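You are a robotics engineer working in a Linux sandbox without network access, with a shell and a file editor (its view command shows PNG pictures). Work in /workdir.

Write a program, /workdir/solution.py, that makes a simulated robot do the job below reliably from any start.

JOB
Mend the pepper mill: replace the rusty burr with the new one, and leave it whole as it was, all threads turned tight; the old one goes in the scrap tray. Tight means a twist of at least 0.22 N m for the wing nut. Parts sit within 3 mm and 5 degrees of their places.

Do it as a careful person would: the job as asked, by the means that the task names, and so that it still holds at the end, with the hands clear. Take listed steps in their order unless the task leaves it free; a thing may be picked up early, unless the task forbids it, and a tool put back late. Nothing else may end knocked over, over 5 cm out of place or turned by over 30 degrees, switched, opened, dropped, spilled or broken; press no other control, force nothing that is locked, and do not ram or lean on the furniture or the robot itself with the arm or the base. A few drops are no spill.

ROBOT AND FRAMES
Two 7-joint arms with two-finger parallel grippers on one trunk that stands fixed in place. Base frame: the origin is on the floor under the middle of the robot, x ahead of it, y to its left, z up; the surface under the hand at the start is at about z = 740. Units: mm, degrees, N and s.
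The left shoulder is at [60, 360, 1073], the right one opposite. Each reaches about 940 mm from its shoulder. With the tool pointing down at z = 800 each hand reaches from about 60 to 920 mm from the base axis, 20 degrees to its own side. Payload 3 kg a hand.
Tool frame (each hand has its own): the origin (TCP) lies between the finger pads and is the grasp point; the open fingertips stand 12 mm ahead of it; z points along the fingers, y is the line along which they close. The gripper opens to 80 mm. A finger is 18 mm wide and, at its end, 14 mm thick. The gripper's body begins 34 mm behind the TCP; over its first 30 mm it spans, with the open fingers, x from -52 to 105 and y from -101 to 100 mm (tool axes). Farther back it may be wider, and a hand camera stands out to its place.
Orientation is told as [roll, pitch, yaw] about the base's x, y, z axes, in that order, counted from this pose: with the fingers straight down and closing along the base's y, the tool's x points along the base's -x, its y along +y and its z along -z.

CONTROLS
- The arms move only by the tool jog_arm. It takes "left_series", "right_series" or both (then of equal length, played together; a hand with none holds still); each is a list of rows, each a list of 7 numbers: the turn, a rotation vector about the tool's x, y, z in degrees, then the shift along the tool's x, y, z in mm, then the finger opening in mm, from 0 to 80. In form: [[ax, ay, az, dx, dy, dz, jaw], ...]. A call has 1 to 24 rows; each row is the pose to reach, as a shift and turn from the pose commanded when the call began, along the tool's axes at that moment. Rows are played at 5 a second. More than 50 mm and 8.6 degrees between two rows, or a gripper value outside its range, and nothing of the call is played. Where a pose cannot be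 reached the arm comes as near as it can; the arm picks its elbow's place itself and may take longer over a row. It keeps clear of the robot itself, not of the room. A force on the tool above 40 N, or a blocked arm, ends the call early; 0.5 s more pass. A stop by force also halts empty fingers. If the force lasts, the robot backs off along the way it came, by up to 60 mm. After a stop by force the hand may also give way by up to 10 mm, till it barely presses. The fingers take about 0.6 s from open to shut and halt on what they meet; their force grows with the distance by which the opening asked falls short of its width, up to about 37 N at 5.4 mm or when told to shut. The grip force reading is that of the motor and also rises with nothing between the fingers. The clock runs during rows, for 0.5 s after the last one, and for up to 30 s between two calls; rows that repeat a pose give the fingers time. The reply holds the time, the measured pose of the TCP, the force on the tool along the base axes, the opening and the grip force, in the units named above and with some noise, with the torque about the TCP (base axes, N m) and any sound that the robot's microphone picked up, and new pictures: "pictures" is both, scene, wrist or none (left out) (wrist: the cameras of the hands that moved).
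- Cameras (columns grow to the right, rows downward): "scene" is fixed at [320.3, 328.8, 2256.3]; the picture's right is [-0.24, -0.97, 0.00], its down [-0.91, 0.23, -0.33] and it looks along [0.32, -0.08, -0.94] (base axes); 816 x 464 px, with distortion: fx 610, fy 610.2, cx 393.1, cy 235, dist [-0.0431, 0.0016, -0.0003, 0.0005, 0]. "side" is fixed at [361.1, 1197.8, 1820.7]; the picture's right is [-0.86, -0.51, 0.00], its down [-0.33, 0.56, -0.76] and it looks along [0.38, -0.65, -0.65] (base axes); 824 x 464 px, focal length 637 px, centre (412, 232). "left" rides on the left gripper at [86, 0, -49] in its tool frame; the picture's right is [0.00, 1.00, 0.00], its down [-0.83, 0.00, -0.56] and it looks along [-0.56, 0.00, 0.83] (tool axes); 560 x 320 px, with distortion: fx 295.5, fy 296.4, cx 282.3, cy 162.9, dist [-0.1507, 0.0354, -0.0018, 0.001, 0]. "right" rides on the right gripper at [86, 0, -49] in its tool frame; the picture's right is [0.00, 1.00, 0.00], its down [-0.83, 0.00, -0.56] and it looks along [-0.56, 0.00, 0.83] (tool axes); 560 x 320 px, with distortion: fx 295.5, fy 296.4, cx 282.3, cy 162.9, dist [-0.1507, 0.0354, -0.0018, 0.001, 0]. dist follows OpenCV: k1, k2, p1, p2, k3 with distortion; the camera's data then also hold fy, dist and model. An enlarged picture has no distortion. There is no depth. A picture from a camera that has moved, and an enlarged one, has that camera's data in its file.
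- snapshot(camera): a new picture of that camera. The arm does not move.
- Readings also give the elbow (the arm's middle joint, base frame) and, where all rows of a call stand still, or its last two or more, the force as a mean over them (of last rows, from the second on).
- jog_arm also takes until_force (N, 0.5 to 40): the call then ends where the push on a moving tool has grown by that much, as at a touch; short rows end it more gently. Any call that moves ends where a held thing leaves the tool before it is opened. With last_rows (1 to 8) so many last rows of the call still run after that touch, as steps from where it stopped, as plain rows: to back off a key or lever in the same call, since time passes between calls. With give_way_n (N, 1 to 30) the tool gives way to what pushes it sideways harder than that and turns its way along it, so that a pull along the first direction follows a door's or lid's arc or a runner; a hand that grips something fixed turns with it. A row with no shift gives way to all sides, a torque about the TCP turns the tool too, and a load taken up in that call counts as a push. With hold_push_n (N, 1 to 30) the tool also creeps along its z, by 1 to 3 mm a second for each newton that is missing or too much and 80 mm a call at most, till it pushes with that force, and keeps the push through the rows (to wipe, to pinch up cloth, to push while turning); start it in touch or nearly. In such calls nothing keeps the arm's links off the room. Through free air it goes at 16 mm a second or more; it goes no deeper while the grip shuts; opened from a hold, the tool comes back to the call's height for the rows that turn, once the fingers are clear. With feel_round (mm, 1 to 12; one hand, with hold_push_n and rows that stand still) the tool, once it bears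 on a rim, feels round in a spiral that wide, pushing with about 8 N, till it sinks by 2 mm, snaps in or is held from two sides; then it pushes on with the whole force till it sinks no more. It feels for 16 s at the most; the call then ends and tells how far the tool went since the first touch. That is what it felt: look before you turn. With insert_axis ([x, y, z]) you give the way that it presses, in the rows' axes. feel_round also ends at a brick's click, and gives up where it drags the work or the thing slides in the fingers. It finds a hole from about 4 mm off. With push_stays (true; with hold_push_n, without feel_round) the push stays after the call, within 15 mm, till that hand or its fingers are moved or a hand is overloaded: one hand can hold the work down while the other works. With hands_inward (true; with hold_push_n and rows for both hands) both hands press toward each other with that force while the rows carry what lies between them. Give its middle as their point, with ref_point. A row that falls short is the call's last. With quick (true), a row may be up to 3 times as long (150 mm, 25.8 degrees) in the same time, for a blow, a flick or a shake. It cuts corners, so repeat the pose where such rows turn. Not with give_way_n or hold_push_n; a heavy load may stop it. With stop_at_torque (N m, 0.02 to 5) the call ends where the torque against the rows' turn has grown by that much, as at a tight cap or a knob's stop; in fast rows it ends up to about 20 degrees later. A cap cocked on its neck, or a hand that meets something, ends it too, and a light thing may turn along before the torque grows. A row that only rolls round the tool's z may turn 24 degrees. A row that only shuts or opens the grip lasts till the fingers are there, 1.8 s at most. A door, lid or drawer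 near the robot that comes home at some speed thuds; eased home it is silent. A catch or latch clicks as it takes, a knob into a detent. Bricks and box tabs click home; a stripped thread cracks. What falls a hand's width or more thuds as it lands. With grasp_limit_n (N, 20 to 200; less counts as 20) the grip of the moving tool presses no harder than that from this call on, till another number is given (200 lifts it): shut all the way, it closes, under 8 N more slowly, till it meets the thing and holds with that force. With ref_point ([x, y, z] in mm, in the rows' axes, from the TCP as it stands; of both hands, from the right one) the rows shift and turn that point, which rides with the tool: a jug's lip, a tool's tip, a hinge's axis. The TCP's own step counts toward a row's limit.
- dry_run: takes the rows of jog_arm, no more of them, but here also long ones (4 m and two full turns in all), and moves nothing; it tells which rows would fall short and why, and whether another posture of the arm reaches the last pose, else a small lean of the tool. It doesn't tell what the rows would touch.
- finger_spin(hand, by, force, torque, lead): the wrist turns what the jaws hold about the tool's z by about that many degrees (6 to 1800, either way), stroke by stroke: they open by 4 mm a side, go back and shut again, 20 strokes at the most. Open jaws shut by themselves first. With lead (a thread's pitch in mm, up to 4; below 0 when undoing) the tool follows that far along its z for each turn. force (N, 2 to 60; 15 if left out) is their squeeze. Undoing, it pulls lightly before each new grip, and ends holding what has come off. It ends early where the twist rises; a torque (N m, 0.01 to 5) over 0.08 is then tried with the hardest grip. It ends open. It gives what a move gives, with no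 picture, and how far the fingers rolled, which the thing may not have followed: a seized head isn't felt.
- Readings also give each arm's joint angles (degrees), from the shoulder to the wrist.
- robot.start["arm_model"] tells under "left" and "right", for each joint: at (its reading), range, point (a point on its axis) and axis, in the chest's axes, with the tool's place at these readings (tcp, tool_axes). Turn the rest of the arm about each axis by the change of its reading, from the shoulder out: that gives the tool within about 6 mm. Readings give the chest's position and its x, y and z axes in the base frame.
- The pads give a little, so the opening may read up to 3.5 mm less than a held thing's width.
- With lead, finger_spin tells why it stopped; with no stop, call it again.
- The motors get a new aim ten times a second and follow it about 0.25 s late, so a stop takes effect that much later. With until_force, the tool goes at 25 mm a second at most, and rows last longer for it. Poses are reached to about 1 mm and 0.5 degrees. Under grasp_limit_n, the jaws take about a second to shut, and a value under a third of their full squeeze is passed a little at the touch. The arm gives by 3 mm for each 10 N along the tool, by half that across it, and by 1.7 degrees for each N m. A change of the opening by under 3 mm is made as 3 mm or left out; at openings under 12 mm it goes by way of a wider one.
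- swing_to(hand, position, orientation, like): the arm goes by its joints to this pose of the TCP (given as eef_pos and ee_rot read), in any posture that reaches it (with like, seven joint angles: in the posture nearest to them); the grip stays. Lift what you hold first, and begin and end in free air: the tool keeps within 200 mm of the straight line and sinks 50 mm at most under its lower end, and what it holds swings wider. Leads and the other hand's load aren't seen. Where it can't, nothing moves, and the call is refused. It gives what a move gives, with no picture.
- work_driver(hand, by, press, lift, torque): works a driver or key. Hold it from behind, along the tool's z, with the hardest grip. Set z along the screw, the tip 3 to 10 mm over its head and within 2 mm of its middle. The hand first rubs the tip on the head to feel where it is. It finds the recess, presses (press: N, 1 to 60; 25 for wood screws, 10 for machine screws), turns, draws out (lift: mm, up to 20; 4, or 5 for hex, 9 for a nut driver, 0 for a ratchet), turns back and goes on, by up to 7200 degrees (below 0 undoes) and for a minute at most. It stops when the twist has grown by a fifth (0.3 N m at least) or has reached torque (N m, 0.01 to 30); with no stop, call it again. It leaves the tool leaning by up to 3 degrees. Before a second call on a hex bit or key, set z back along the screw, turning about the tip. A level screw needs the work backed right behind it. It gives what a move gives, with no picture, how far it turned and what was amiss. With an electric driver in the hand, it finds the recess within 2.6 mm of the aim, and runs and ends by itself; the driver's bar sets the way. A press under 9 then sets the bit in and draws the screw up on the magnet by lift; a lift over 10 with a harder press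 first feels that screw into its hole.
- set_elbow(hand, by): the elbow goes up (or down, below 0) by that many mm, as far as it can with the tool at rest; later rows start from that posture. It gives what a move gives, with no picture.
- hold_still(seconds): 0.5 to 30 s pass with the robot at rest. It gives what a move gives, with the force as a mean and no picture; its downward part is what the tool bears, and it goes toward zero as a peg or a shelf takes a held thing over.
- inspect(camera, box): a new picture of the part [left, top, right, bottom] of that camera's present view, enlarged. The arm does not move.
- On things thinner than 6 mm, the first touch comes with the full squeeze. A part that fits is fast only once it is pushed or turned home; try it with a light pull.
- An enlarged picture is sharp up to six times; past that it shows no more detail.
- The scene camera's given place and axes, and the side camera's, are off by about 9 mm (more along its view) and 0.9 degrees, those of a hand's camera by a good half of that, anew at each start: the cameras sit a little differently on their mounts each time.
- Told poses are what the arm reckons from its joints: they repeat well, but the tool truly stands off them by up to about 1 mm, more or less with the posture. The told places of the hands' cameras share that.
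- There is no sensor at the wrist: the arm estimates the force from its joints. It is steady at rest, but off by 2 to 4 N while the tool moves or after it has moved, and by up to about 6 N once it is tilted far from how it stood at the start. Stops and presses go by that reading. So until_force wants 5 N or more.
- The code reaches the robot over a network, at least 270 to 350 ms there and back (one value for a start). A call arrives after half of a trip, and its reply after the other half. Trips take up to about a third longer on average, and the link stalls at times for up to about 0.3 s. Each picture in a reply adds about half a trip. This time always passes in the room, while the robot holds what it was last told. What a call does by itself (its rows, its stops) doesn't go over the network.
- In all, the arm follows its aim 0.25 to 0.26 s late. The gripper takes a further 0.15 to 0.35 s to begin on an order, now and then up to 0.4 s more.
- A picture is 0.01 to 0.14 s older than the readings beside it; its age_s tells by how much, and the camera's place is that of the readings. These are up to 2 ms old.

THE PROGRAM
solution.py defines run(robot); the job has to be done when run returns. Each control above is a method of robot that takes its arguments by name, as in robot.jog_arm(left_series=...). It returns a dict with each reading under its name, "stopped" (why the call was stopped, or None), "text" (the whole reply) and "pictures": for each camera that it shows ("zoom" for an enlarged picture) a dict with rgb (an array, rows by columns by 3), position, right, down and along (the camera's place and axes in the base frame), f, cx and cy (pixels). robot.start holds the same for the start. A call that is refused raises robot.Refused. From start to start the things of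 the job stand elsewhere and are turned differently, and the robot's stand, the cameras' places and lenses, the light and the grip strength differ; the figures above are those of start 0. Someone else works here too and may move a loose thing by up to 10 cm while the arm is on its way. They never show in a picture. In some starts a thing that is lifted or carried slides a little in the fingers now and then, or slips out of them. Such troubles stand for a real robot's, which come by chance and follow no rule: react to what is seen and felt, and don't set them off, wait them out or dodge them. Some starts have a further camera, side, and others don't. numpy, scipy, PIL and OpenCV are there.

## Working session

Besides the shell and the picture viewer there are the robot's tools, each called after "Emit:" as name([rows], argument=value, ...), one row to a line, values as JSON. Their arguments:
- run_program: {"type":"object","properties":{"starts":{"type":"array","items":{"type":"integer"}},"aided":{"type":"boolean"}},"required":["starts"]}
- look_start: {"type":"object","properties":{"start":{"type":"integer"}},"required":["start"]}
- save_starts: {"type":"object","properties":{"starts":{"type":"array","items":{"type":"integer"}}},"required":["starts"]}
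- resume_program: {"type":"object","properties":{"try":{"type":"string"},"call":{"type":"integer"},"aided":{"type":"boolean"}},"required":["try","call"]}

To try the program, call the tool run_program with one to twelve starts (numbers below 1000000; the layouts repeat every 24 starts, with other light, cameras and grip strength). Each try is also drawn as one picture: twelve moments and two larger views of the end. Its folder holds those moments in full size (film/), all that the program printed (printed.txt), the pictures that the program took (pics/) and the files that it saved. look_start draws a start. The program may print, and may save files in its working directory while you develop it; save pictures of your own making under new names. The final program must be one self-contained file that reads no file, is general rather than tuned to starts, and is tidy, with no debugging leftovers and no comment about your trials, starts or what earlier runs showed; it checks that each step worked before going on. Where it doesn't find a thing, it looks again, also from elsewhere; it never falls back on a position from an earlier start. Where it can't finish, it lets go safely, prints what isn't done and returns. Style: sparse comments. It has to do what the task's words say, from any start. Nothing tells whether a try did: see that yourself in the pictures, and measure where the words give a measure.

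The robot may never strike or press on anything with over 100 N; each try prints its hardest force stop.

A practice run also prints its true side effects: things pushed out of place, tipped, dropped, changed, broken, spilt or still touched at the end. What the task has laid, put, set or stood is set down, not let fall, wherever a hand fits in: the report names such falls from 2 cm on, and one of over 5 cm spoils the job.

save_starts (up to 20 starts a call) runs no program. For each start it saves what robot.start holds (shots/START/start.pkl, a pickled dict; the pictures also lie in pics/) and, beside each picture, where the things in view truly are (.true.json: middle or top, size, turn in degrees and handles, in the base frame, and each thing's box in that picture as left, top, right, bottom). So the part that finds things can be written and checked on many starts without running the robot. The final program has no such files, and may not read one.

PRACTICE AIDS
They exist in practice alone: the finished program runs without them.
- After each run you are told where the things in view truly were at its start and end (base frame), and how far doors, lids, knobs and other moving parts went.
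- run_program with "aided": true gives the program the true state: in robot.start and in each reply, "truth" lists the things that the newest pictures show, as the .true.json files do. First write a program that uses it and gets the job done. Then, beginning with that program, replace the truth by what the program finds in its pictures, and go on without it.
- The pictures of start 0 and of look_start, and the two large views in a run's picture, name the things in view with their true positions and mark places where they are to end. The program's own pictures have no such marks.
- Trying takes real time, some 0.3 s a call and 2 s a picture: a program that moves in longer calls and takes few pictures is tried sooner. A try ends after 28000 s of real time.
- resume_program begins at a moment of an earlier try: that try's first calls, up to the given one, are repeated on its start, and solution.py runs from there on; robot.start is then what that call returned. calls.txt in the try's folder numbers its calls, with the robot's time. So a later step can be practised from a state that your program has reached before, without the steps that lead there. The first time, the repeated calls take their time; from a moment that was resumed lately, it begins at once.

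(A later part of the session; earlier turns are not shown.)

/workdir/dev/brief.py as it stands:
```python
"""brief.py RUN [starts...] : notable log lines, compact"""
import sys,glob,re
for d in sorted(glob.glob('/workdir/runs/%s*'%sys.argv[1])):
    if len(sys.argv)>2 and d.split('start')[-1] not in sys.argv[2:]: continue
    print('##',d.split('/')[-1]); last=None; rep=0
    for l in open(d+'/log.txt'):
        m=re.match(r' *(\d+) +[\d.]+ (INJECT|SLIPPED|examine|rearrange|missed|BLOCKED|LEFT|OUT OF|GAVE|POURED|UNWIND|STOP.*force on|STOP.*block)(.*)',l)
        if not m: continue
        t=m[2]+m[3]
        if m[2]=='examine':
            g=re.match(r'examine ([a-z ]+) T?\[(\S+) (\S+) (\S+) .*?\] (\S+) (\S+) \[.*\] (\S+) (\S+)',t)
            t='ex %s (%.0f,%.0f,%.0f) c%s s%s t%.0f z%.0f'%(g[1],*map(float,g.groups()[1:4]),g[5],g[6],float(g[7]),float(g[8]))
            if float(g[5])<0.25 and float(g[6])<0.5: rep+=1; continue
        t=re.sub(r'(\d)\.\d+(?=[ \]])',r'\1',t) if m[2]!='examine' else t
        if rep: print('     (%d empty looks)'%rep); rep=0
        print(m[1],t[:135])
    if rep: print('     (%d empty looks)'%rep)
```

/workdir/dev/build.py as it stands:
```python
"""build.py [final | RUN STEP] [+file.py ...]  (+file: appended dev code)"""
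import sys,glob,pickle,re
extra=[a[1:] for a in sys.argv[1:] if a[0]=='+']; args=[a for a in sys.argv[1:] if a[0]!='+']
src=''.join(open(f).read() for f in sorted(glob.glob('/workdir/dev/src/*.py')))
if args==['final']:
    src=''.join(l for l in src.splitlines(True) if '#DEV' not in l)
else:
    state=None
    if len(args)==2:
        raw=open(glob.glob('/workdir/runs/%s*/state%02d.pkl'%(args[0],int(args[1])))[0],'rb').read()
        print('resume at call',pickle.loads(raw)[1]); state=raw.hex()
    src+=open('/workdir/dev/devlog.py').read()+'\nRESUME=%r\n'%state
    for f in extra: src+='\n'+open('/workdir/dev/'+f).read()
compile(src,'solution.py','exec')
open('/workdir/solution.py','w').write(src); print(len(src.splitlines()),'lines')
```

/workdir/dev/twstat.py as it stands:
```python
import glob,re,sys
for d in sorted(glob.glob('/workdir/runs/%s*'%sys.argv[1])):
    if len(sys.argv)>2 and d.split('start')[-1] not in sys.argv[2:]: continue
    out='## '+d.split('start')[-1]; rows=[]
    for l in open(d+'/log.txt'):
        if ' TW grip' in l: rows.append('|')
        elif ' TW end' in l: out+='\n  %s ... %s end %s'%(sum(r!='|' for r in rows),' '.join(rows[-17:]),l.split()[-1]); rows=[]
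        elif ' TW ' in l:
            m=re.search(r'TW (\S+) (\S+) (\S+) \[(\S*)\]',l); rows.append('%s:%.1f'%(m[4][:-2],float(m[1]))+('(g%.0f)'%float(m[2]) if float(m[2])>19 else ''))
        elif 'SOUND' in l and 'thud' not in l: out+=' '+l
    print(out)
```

```bash
cd /workdir && cp -r dev/src dev/src_v13 && python dev/farstat.py 064; python dev/twstat.py 064; python dev/brief.py 064 | head -100
```

```text
064_start50    far 185 near   22 ins 7.4 7.5 br [ 0.7  0.5 -0.1] [-0.2  0.1  0.1] ib 0.5 hop [0.2 0.2 0.2] [-0.1  0.2] g29 z0 905.2
064_start54    far 186 near    1 ins 7.5 6.9 br [ 0.9 -0.4 -0.2] [-0.4 -0.   0.1] ib 1.0 hop [0.3 0.3 0.3] [-0.2  0.3] g34 z0 904.9
064_start57    far 186 near    0 ins 7.5 7.4 br [ 0.6  0.3 -0.1] [0.1 0.1 0.3] ib 0.8 hop [ 0.1 -0.4  0. ] [0.1 0.3] g29 z0 905.3
064_start9     far 189 near   -1 ins 7.7 7.6 br [ 0.8  0.1 -0.3] [-0.3  0.1 -0. ] ib 0.5 hop [-0.3 -0.2  0.3] [-0.3  0. ] g42 z0 904.5
064_start2003  far 208 near    0 ins 8.5 8.0 br [0.9 0.3 0.2] [-0.2  0.   0.4] ib 0.9 hop [-0.  -0.6  0.8] [-0.3  0.2] g35 z0 905.1
064_start10    far 210 near    0 ins 8.4 7.5 br [ 0.7  0.2 -0.3] [-0.3  0.   0.1] ib 0.6 hop [0.1 0.2 0.2] [-0.4  0.2] g29 z0 904.7
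064_start4     far 210 near    0 ins 8.2 7.9 br [ 0.6 -0.1  0. ] [-0.1  0.1  0.1] ib 0.7 hop [-0.2 -0.2  0.4] [-0.2  0.2] g30 z0 904.4
064_start2010  far 378 near   11 ins 7.5 8.1 br [ 0.7  0.  -0.2] [-0.2  0.4  0.2] ib 1.1 hop [-0.7  0.3 -0.2] [-0.1 -0. ] g29 z0 903.2
## 10
  5 ... | | | | -126:1.0 -126:1.5 -126:1.4(g19) -126:1.8(g21) -126:2.0(g24) end 29.3
  7 ... | | | 93:0.6 89:0.6 85:0.8 84:1.1 84:1.4 84:1.6(g21) 84:1.8(g23) end 29.3
## 2003
  5 ... | | | | -124:0.9 -124:1.4 -124:1.6 -124:1.8(g21) -124:2.0(g23) end 35.8
  4 ... | | | 84:1.3 84:1.4(g19) 84:1.7(g21) 84:2.0(g24) end 36.0
## 2010
  4 ... | | | | 66:1.0 66:1.2 66:1.4(g20) 66:1.8(g23) end 29.6
  9 ... | | | 89:0.9 86:0.7 82:0.7 78:0.8 74:0.7 73:1.2 73:1.3(g19) 73:1.5(g22) 73:1.9(g24) end 30.2
## 4
  5 ... | | | | -126:0.9 -126:1.2 -126:1.5(g20) -126:1.6(g22) -126:2.1(g25) end 30.2
  4 ... | | | 84:1.3 84:1.4(g20) 84:1.8(g22) 84:1.9(g24) end 29.9
## 50
  5 ... | | | | -100:0.8 -100:1.1 -100:1.3(g20) -100:1.7(g22) -101:1.8(g25) end 29.0
  4 ... | | | 62:1.1 62:1.4(g20) 62:1.8(g22) 62:2.0(g24) end 29.3
## 54
  5 ... | | | | -102:1.2 -102:1.5 -102:1.7(g20) -102:1.9(g22) -102:2.5(g25) end 34.0
  4 ... | | | 83:1.3 83:1.4 83:1.6(g21) 83:1.9(g24) end 33.9
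## 57
  5 ... | | | | -102:1.0 -102:1.3 -102:1.5(g20) -102:1.9(g22) -102:2.1(g24) end 29.1
  4 ... | | | 84:1.1 84:1.4(g20) 84:1.6(g22) 84:1.8(g24) end 29.0
## 9
  5 ... | | | | -105:0.8 -105:1.5 -105:1.7 -105:2.1(g20) -105:2.6(g22) end 42.7
  44 ... 130:0.6 126:0.5 123:0.7 | 119:0.5 115:0.5 111:0.4 108:0.4 104:0.6 100:0.6 96:0.7 92:0.6 88:0.7 85:0.9 85:1.8 85:1.7 85:2.1(g21) end 42.8
## 064_start10
207 UNWIND T[680 -360 1082 | 0 -0 -0] [-115  -42   96   98   43   79  -26]
211 UNWIND T[680 360 1083 | -0 0 -0] [-59  28  71.   99 -28  72  18]
## 064_start2003
203 UNWIND T[678 -359 1083 | -0 -0 -0] [-114  -42   95   99.    43   79  -26]
207 UNWIND T[680 359 1082 | 0 0 -0] [-59  29  71  99 -29  72  18]
## 064_start2010
201 UNWIND T[679 -360 1083 | 0 0 -0] [-115  -41   97   98   42   79  -26. ]
205 UNWIND T[679 359 1083 | -0 0 0] [-59  28  71.   99 -28  72  18]
294 SLIPPED wing nut [724 214 914 | 0 0 47]
303 ex wing nut (750,252,748) c0.75 s0.90 t97 z739
303 rearrange wing nut T[750 252 748 | -83 -17 125] left T[761 260 755 | 0 -32 -110] 32 T[-0 -0 -0 | -0 52 -0]
333 ex wing nut (632,390,739) c0.75 s0.96 t1 z739
## 064_start4
208 UNWIND T[680 -359 1083 | 0 0 0] [-116  -40   98   98.    40   78  -25]
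212 UNWIND T[680 359 1083 | 0 -0 -0] [-59  28  70  99 -28  72  18. ]
## 064_start50
202 UNWIND T[679 -361 1083 | 0 0 -0] [-115  -42   96   98   43   80  -26]
211 ex rusty burr (886,-210,766) c0.72 s0.86 t97 z745
214 UNWIND T[679 359 1083 | -0 0 -0] [-59  28  71  99 -28  72  18]
256 SLIPPED hopper [788 241 931 | 0 -0 -80]
265 ex hopper (683,193,766) c0.93 s0.98 t70 z740
265 rearrange hopper [683 193 767 | 1 70 -130] left T[614 183 786 | 8 26 -147] 7 T[-1 -44 56 | 27 -41 -18]
296 ex hopper (781,305,741) c0.89 s0.99 t0 z741
307 SLIPPED hopper [781 301 815 | 0 0 -78]
317 ex hopper (682,282,741) c0.89 s0.96 t0 z741
373 SLIPPED wing nut [640 388 764 | 0 0 12]
383 ex wing nut (640,392,740) c0.77 s0.97 t0 z740
## 064_start54
211 UNWIND T[680 -359 1082 | 0 -0 0] [-115  -40   98.    98   41.    78.   -25]
220 ex rusty burr (887,-206,765) c0.70 s0.87 t97 z742
223 UNWIND T[680 359 1083 | 0 0 -0] [-58  27  69  99 -27  72  17]
## 064_start57
207 UNWIND T[680 -360 1082 | 0 0 -0] [-116  -39   98   98   40   78  -25]
211 UNWIND T[678 360 1083 | -0 0 -0] [-59  28.   70 100 -27  72  17]
## 064_start9
204 UNWIND T[679 -360 1083 | 0 -0 -0] [-115  -39   98   98   40   77  -25]
208 UNWIND T[679 359 1084 | -0 -0 0] [-59  28  70 100.  -27  72.   17]
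378 ex wing nut (666,393,740) c0.77 s0.97 t0 z740
```

```bash
cd /workdir; wc -l dev/src/*
```

```text
   89 dev/src/00_head.py
  139 dev/src/10_shapes.py
  384 dev/src/20_vision.py
  225 dev/src/30_arm.py
  952 dev/src/40_job.py
 1789 total
```

```bash
cd /workdir && python dev/build.py final && python dev/lint.py; wc solution.py; sed -n 1,330p solution.py
```

```text
1748 lines
undefined set()
long []
 1748 10377 86120 solution.py
"""Replace the rusty burr of a pepper mill with the new one and put the mill together again."""
from contextlib import suppress
from itertools import chain, cycle, product

import cv2
import numpy as np
from scipy.spatial import ConvexHull
from scipy.spatial.transform import Rotation
from scipy.special import expit

DOWN = np.diag([-1.0, 1.0, -1.0])
UP = np.array([0.0, 0.0, 1.0])
TABLE = 740.0
ALOFT = TABLE + 250


class Trouble(Exception):
    """A step did not work."""


# ---------------------------------------------------------------- frames

def frame(at=(0, 0, 0), yaw=0.0, pitch=0.0, roll=0.0):
    pose = np.eye(4)
    pose[:3, :3] = Rotation.from_euler("xyz", [roll, pitch, yaw], degrees=True).as_matrix()
    pose[:3, 3] = at
    return pose


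def tool_at(at, yaw, pitch=0.0, roll=0.0):
    pose = frame(at, yaw, pitch, roll)
    pose[:3, :3] = pose[:3, :3] @ DOWN
    return pose


def nudge(step):
    """The pose of a shift (mm) and a rotation vector (degrees)."""
    pose = np.eye(4)
    pose[:3, :3] = Rotation.from_rotvec(step[3:], degrees=True).as_matrix()
    pose[:3, 3] = step[:3]
    return pose


def inverse(pose):
    back = np.eye(4)
    back[:3, :3] = pose[:3, :3].T
    back[:3, 3] = -pose[:3, :3].T @ pose[:3, 3]
    return back


def apply(pose, points):
    return np.asarray(points, float) @ pose[:3, :3].T + pose[:3, 3]


def raised(pose, by):
    return frame((0, 0, by)) @ pose


def backed(tool, by=35.0):
    return tool @ frame(-by * UP)


def points_down(tool):
    return abs(tool[2, 1]) < 0.55 and tool[2, 2] < -0.45


def yaw_of(pose):
    return np.degrees(np.arctan2(pose[1, 0], pose[0, 0]))


def tilt_of(pose):
    return np.degrees(np.arccos(np.clip(pose[2, 2], -1, 1)))


def heading(vector):
    return np.degrees(np.arctan2(vector[1], vector[0]))


def unit(angle):
    return np.array([np.cos(np.radians(angle)), np.sin(np.radians(angle)), 0.0])


def nearest(angle, to, period=360.0):
    return to + (angle - to + period / 2) % period - period / 2


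def apart(a, b):
    return float(np.hypot(a[0] - b[0], a[1] - b[1]))


# ---------------------------------------------------------------- shapes

class Solid:
    """A convex piece of a part, in the part's frame."""

    def __init__(self, colour, points):
        hull = ConvexHull(points)
        self.colour, self.volume = colour, hull.volume
        self.points = hull.points[hull.vertices]
        self.planes = np.unique(hull.equations.round(5), axis=0)

    def distance(self, points):
        return (points @ self.planes[:, :3].T + self.planes[:, 3]).max(axis=1)

    def met_at(self, eye, ends):
        """Where the rays from the eye enter the solid (1 at their ends), or infinity."""
        rate = (ends - eye) @ self.planes[:, :3].T
        with np.errstate(divide="ignore", invalid="ignore"):
            t = -(self.planes[:, :3] @ eye + self.planes[:, 3]) / rate
        enter = np.where(rate < 0, t, -np.inf).max(axis=1)
        leave = np.where(rate >= 0, t, np.inf).min(axis=1)
        return np.where((enter < leave) & (leave > 0), enter, np.inf)


def turned(colour, profile, x=0.0, sides=36):
    a = (np.arange(sides) + 0.5) * 2 * np.pi / sides
    return Solid(colour, [(x + r * c, r * s, z) for z, r in profile for c, s in zip(np.cos(a), np.sin(a))])


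def slab(colour, xs, ys, zs):
    return Solid(colour, [(x, y, z) for x in xs for y in ys for z in zs])


def plate(colour, outline, half):
    return Solid(colour, [(x, y, z) for x, z in outline for y in (-half, half)])


def burr_solids(colour):
    return [turned(colour, [(0, 2), (2.7, 4), (15, 4)]), turned(colour, [(15, 19), (17, 19), (41, 9.8)]),
            turned(colour, [(40, 6), (118, 6)]), turned(colour, [(118, 5.4), (136, 5.4)], sides=12)]


def fingers(gap):
    return [Solid(None, [(x, side * (gap / 2 + y), z) for z, half, back in ((12, 8, 14), (5, 9.5, 16), (-34, 10, 28))
                         for x in (-half, half) for y in (0.3, back)]) for side in (-1, 1)]


WING = [(6, 1), (15.8, 7.2), (18.4, 17.2), (16.2, 20.6), (11.1, 20.6), (7.1, 12)]
NUT = [turned("brass", [(0, 9), (11.1, 7.8)]), plate("brass", WING, 1.7),
       plate("brass", [(-x, z) for x, z in WING], 1.7)]
CRANK = [turned("black", [(0, 11.5), (13.8, 11.5)]), slab("black", (0, 81.5), (-6.8, 6.8), (0, 5)),
         turned("rust", [(10, 8), (15.6, 12.5), (29.6, 12.5), (32.6, 10.7)], x=74),
         turned("black", [(5, 6.5), (10, 6.5)], x=74, sides=12)]
BRIDGE = [slab("red", (-74, 74), (-11.8, 11.8), (0, 9.9)), turned("red", [(9.9, 11.9), (22, 11.9)])]
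HOPPER = [turned("green", [(0, 28), (30.3, 28)]), turned("green", [(30.3, 28), (50.2, 46), (63.8, 46)], sides=48)]
BLOCK = [slab("wood", (-32, 32), (-32, 32), (0, 20))]
TRAY = [Solid("grey", [(sx * (77 + r * np.cos(a)), sy * (47.5 + r * np.sin(a)), z) for z, r in ((0, 11), (27.6, 12.5))
                       for sx in (-1, 1) for sy in (-1, 1) for a in np.linspace(0, np.pi / 2, 5)])]
TRAY_WALLS = [slab("grey", (-88, 88), (-58, 58), (0, 4)),
              *[slab("grey", (side * 86, side * 90), (-60, 60), (0, 28)) for side in (-1, 1)],
              *[slab("grey", (-90, 90), (side * 56, side * 60), (0, 28)) for side in (-1, 1)]]
BASE = [slab("rust", (-98, 98), (-70, 70), (0, 11)), slab("labelled", (-80, 80), (-58, 58), (11, 52)),
        slab("black", (-80, 80), (-60, 60), (52, 68)), turned("black", [(68, 33.8), (74, 33.8)]),
        *[turned(colour, profile, x=x, sides=12) for x in (-60, 60)
          for colour, profile in (("black", [(68, 6), (132, 6)]), ("steel", [(132, 4), (156, 4)]))]]


def moved(solids, pose):
    return [Solid(solid.colour, apply(pose, solid.points)) for solid in solids]


def corners_of(solids):
    return np.concatenate([solid.points for solid in solids])


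def middle_of(solids):
    return (corners_of(solids).min(axis=0) + corners_of(solids).max(axis=0)) / 2


def lowest(solids, pose):
    return apply(pose, corners_of(solids))[:, 2].min()


def length_of(solids):
    return np.ptp(corners_of(solids), axis=0).max()


TOP = moved(BRIDGE, frame(132 * UP)) + moved(HOPPER, frame(68 * UP))
STOCK = BLOCK + moved(burr_solids(None), frame(5 * UP))


def lattice(xs, ys, zs, step=9.0):
    axes = [np.linspace(a, b, int(np.ceil((b - a) / step)) + 1) for a, b in (xs, ys, zs)]
    return np.stack(np.meshgrid(*axes), axis=-1).reshape(-1, 3)


def box_points(solids, step):
    corners = corners_of(solids)
    return lattice(*zip(corners.min(axis=0), corners.max(axis=0)), step)


def filling(solids):
    points = box_points(solids, 2.0)
    return points[np.any([solid.distance(points) < 0.5 for solid in solids], axis=0)]


HAND = np.concatenate([lattice((-20, 20), (-101, 101), (-100, -34)), lattice((-52, -20), (-25, 25), (-100, -45)),
                       lattice((20, 70), (-10, 10), (-90, -60)), lattice((68, 103), (-22, 22), (-90, -53)),
                       lattice((-45, 45), (-45, 45), (-210, -100), 12.0)])


def finger_points(gap):
    finger = np.concatenate([lattice((-9, 9), (0, 14), (0, 12), 5.0), lattice((-9, 9), (0, 22), (-34, 0), 7.0)])
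    finger = finger + (0, gap / 2, 0)
    return np.concatenate([finger, finger * (1, -1, 1)])


def hand_points(gap):
    return np.concatenate([finger_points(gap), HAND])


def sag(tool, gap):
    """The height over the table that the tool's origin needs at its attitude."""
    return max(-(finger_points(gap) @ tool[2, :3]).min(), 3 - (HAND @ tool[2, :3]).min())


def clearance(points, obstacles):
    """The least distance from the points to the obstacles, counted up to 30 mm."""
    least = 30.0
    for solids, pose in obstacles:
        local = apply(inverse(pose), points)
        for solid in solids:
            low, high = solid.points.min(axis=0) - 30, solid.points.max(axis=0) + 30
            near = local[np.all((local > low) & (local < high), axis=1)]
            if len(near):
                least = min(least, solid.distance(near).min())
    return least


# ---------------------------------------------------------------- pictures

CONTRASTS = {
    "brass": ("black", "red", "green", "grey", "rust", "steel"),
    "red": ("black", "green", "grey", "wood", "steel"),
    "green": ("black", "red", "grey", "wood", "rust", "steel", "labelled"),
    "rust": ("black", "green", "grey"),
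    "black": ("red", "wood"),
    "steel": ("black", "wood"),
}


def likeness(rgb, table, loose=False):
    """How much the pixels look like each colour (0 to 1), judged against the table's colour."""
    tone = np.log((rgb * (table.mean() / table) + 12) / (table.mean() + 12))
    warm, yellow, light = tone[..., 0] - tone[..., 1], tone[..., 1] - tone[..., 2], tone.max(axis=-1)
    reddish, warmth = (0.12, 0.2) if loose else (0.55, 0.35)
    neutral = expit((0.12 - np.abs(warm)) / 0.04)
    dull = expit((-light - 0.24) / 0.04) * expit((0.08 - yellow) / 0.03)
    return {
        "red": expit((warm - yellow - reddish) / 0.06) * expit((warm - warmth) / 0.05),
        "green": expit((-warm - 0.17) / 0.04) * expit((yellow + 0.08) / 0.05),
        "brass": (expit((yellow - 0.3) / 0.06) * expit((yellow - np.minimum(warm + 0.1, 0.5)) / 0.05)
                  * expit(warm / 0.03)),
        "wood": expit((yellow - 0.17) / 0.04) * expit((0.33 - warm) / 0.04) * expit((warm - 0.05) / 0.03),
        "rust": expit((warm - 0.3) / 0.05) * expit((yellow - 0.05) / 0.06) * expit((warm - yellow + 0.1) / 0.06),
        "black": expit((-light - 0.85) / 0.12) * expit((0.25 - np.abs(warm)) / 0.06),
        "grey": np.maximum(expit((-yellow - 0.09) / 0.025), expit((-light - 0.55) / 0.08)) * neutral,
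        "steel": np.maximum(expit((-yellow - 0.08) / 0.02), dull) * neutral * expit((light + 0.8) / 0.06),
        "table": expit((0.13 - np.hypot(warm, yellow)) / 0.02) * expit((light + 0.6) / 0.08),
    }


class View:
    """A picture with its camera; `fix` is the camera's pose relative to the told one."""

    def __init__(self, picture, fix, tint=None):
        self.rgb = np.asarray(picture["rgb"], np.float32)
        self.told = np.eye(4)
        axes = np.array([picture["right"], picture["down"], picture["along"]], float).T
        self.told[:3, :3] = Rotation.from_matrix(axes).as_matrix()
        self.told[:3, 3] = picture["position"]
        self.pose = self.told @ fix
        self.focal = np.array([picture["f"], picture.get("fy", picture["f"])], float)
        self.centre = np.array([picture["cx"], picture["cy"]], float)
        self.dist = np.array(picture.get("dist", np.zeros(5)), float)
        self.size = np.array(self.rgb.shape[1::-1])
        self.fingers = []
        pixels = self.rgb[::4, ::4].reshape(-1, 3)
        pale = pixels[pixels.min(axis=1) > max(0.68 * pixels.max(axis=1).mean(), 40)]
        level = np.median(pale if len(pale) > 200 else pixels, axis=0) + 1
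        self.table = (level if tint is None else tint * level.mean()).astype(np.float32)
        self.tint = self.table / self.table.mean()

    def distort(self, flat):
        k1, k2, p1, p2, k3 = self.dist
        x, y = flat[..., 0], flat[..., 1]
        r2 = x * x + y * y
        gain = 1 + r2 * (k1 + r2 * (k2 + r2 * k3))
        bent = np.stack([x * gain + 2 * p1 * x * y + p2 * (r2 + 2 * x * x),
                         y * gain + 2 * p2 * x * y + p1 * (r2 + 2 * y * y)], axis=-1)
        return bent * self.focal + self.centre

    def project(self, points, pose=None):
        local = apply(inverse(self.pose if pose is None else pose), points)
        return self.distort(local[..., :2] / np.maximum(local[..., 2:], 1.0))

    def shows(self, pixels, margin=0):
        return np.all((pixels >= margin) & (pixels <= self.size - 1 - margin), axis=-1)

    def rays(self, pixels):
        """The lines of sight of pixels, in the base frame, one unit deep."""
        flat = (np.asarray(pixels, float) - self.centre) / self.focal
        for _ in range(6):
            flat = flat + (pixels - self.distort(flat)) / self.focal
        return flat @ self.pose[:3, :2].T + self.pose[:3, 2]

    def point(self, pixel, z):
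        """The point at height z that a pixel shows."""
        ray = self.rays(pixel)
        return self.pose[:3, 3] + ray * (z - self.pose[2, 3]) / min(ray[2], -1e-3)

    def depth(self, point):
        return max((point - self.pose[:3, 3]) @ self.pose[:3, 2], 1.0)

    def scale(self, point):
        """Pixels per millimetre at a point."""
        return self.focal[0] / self.depth(point)

    def sample(self, pixels):
        pixels = np.ascontiguousarray(pixels, np.float32)
        return cv2.remap(self.rgb, pixels[..., 0], pixels[..., 1], cv2.INTER_LINEAR, borderMode=cv2.BORDER_REPLICATE)


def outline(view, solids, pose, others=(), spacing=3.0):
    """Points on the visible outline of each colour: in the part's frame, with picture normals."""
    to_camera = inverse(view.pose) @ pose
    points, normals, owners = [], [], []
    for index, solid in enumerate(solids):
        local = apply(to_camera, solid.points)
        ahead = local[:, 2] > 5
```

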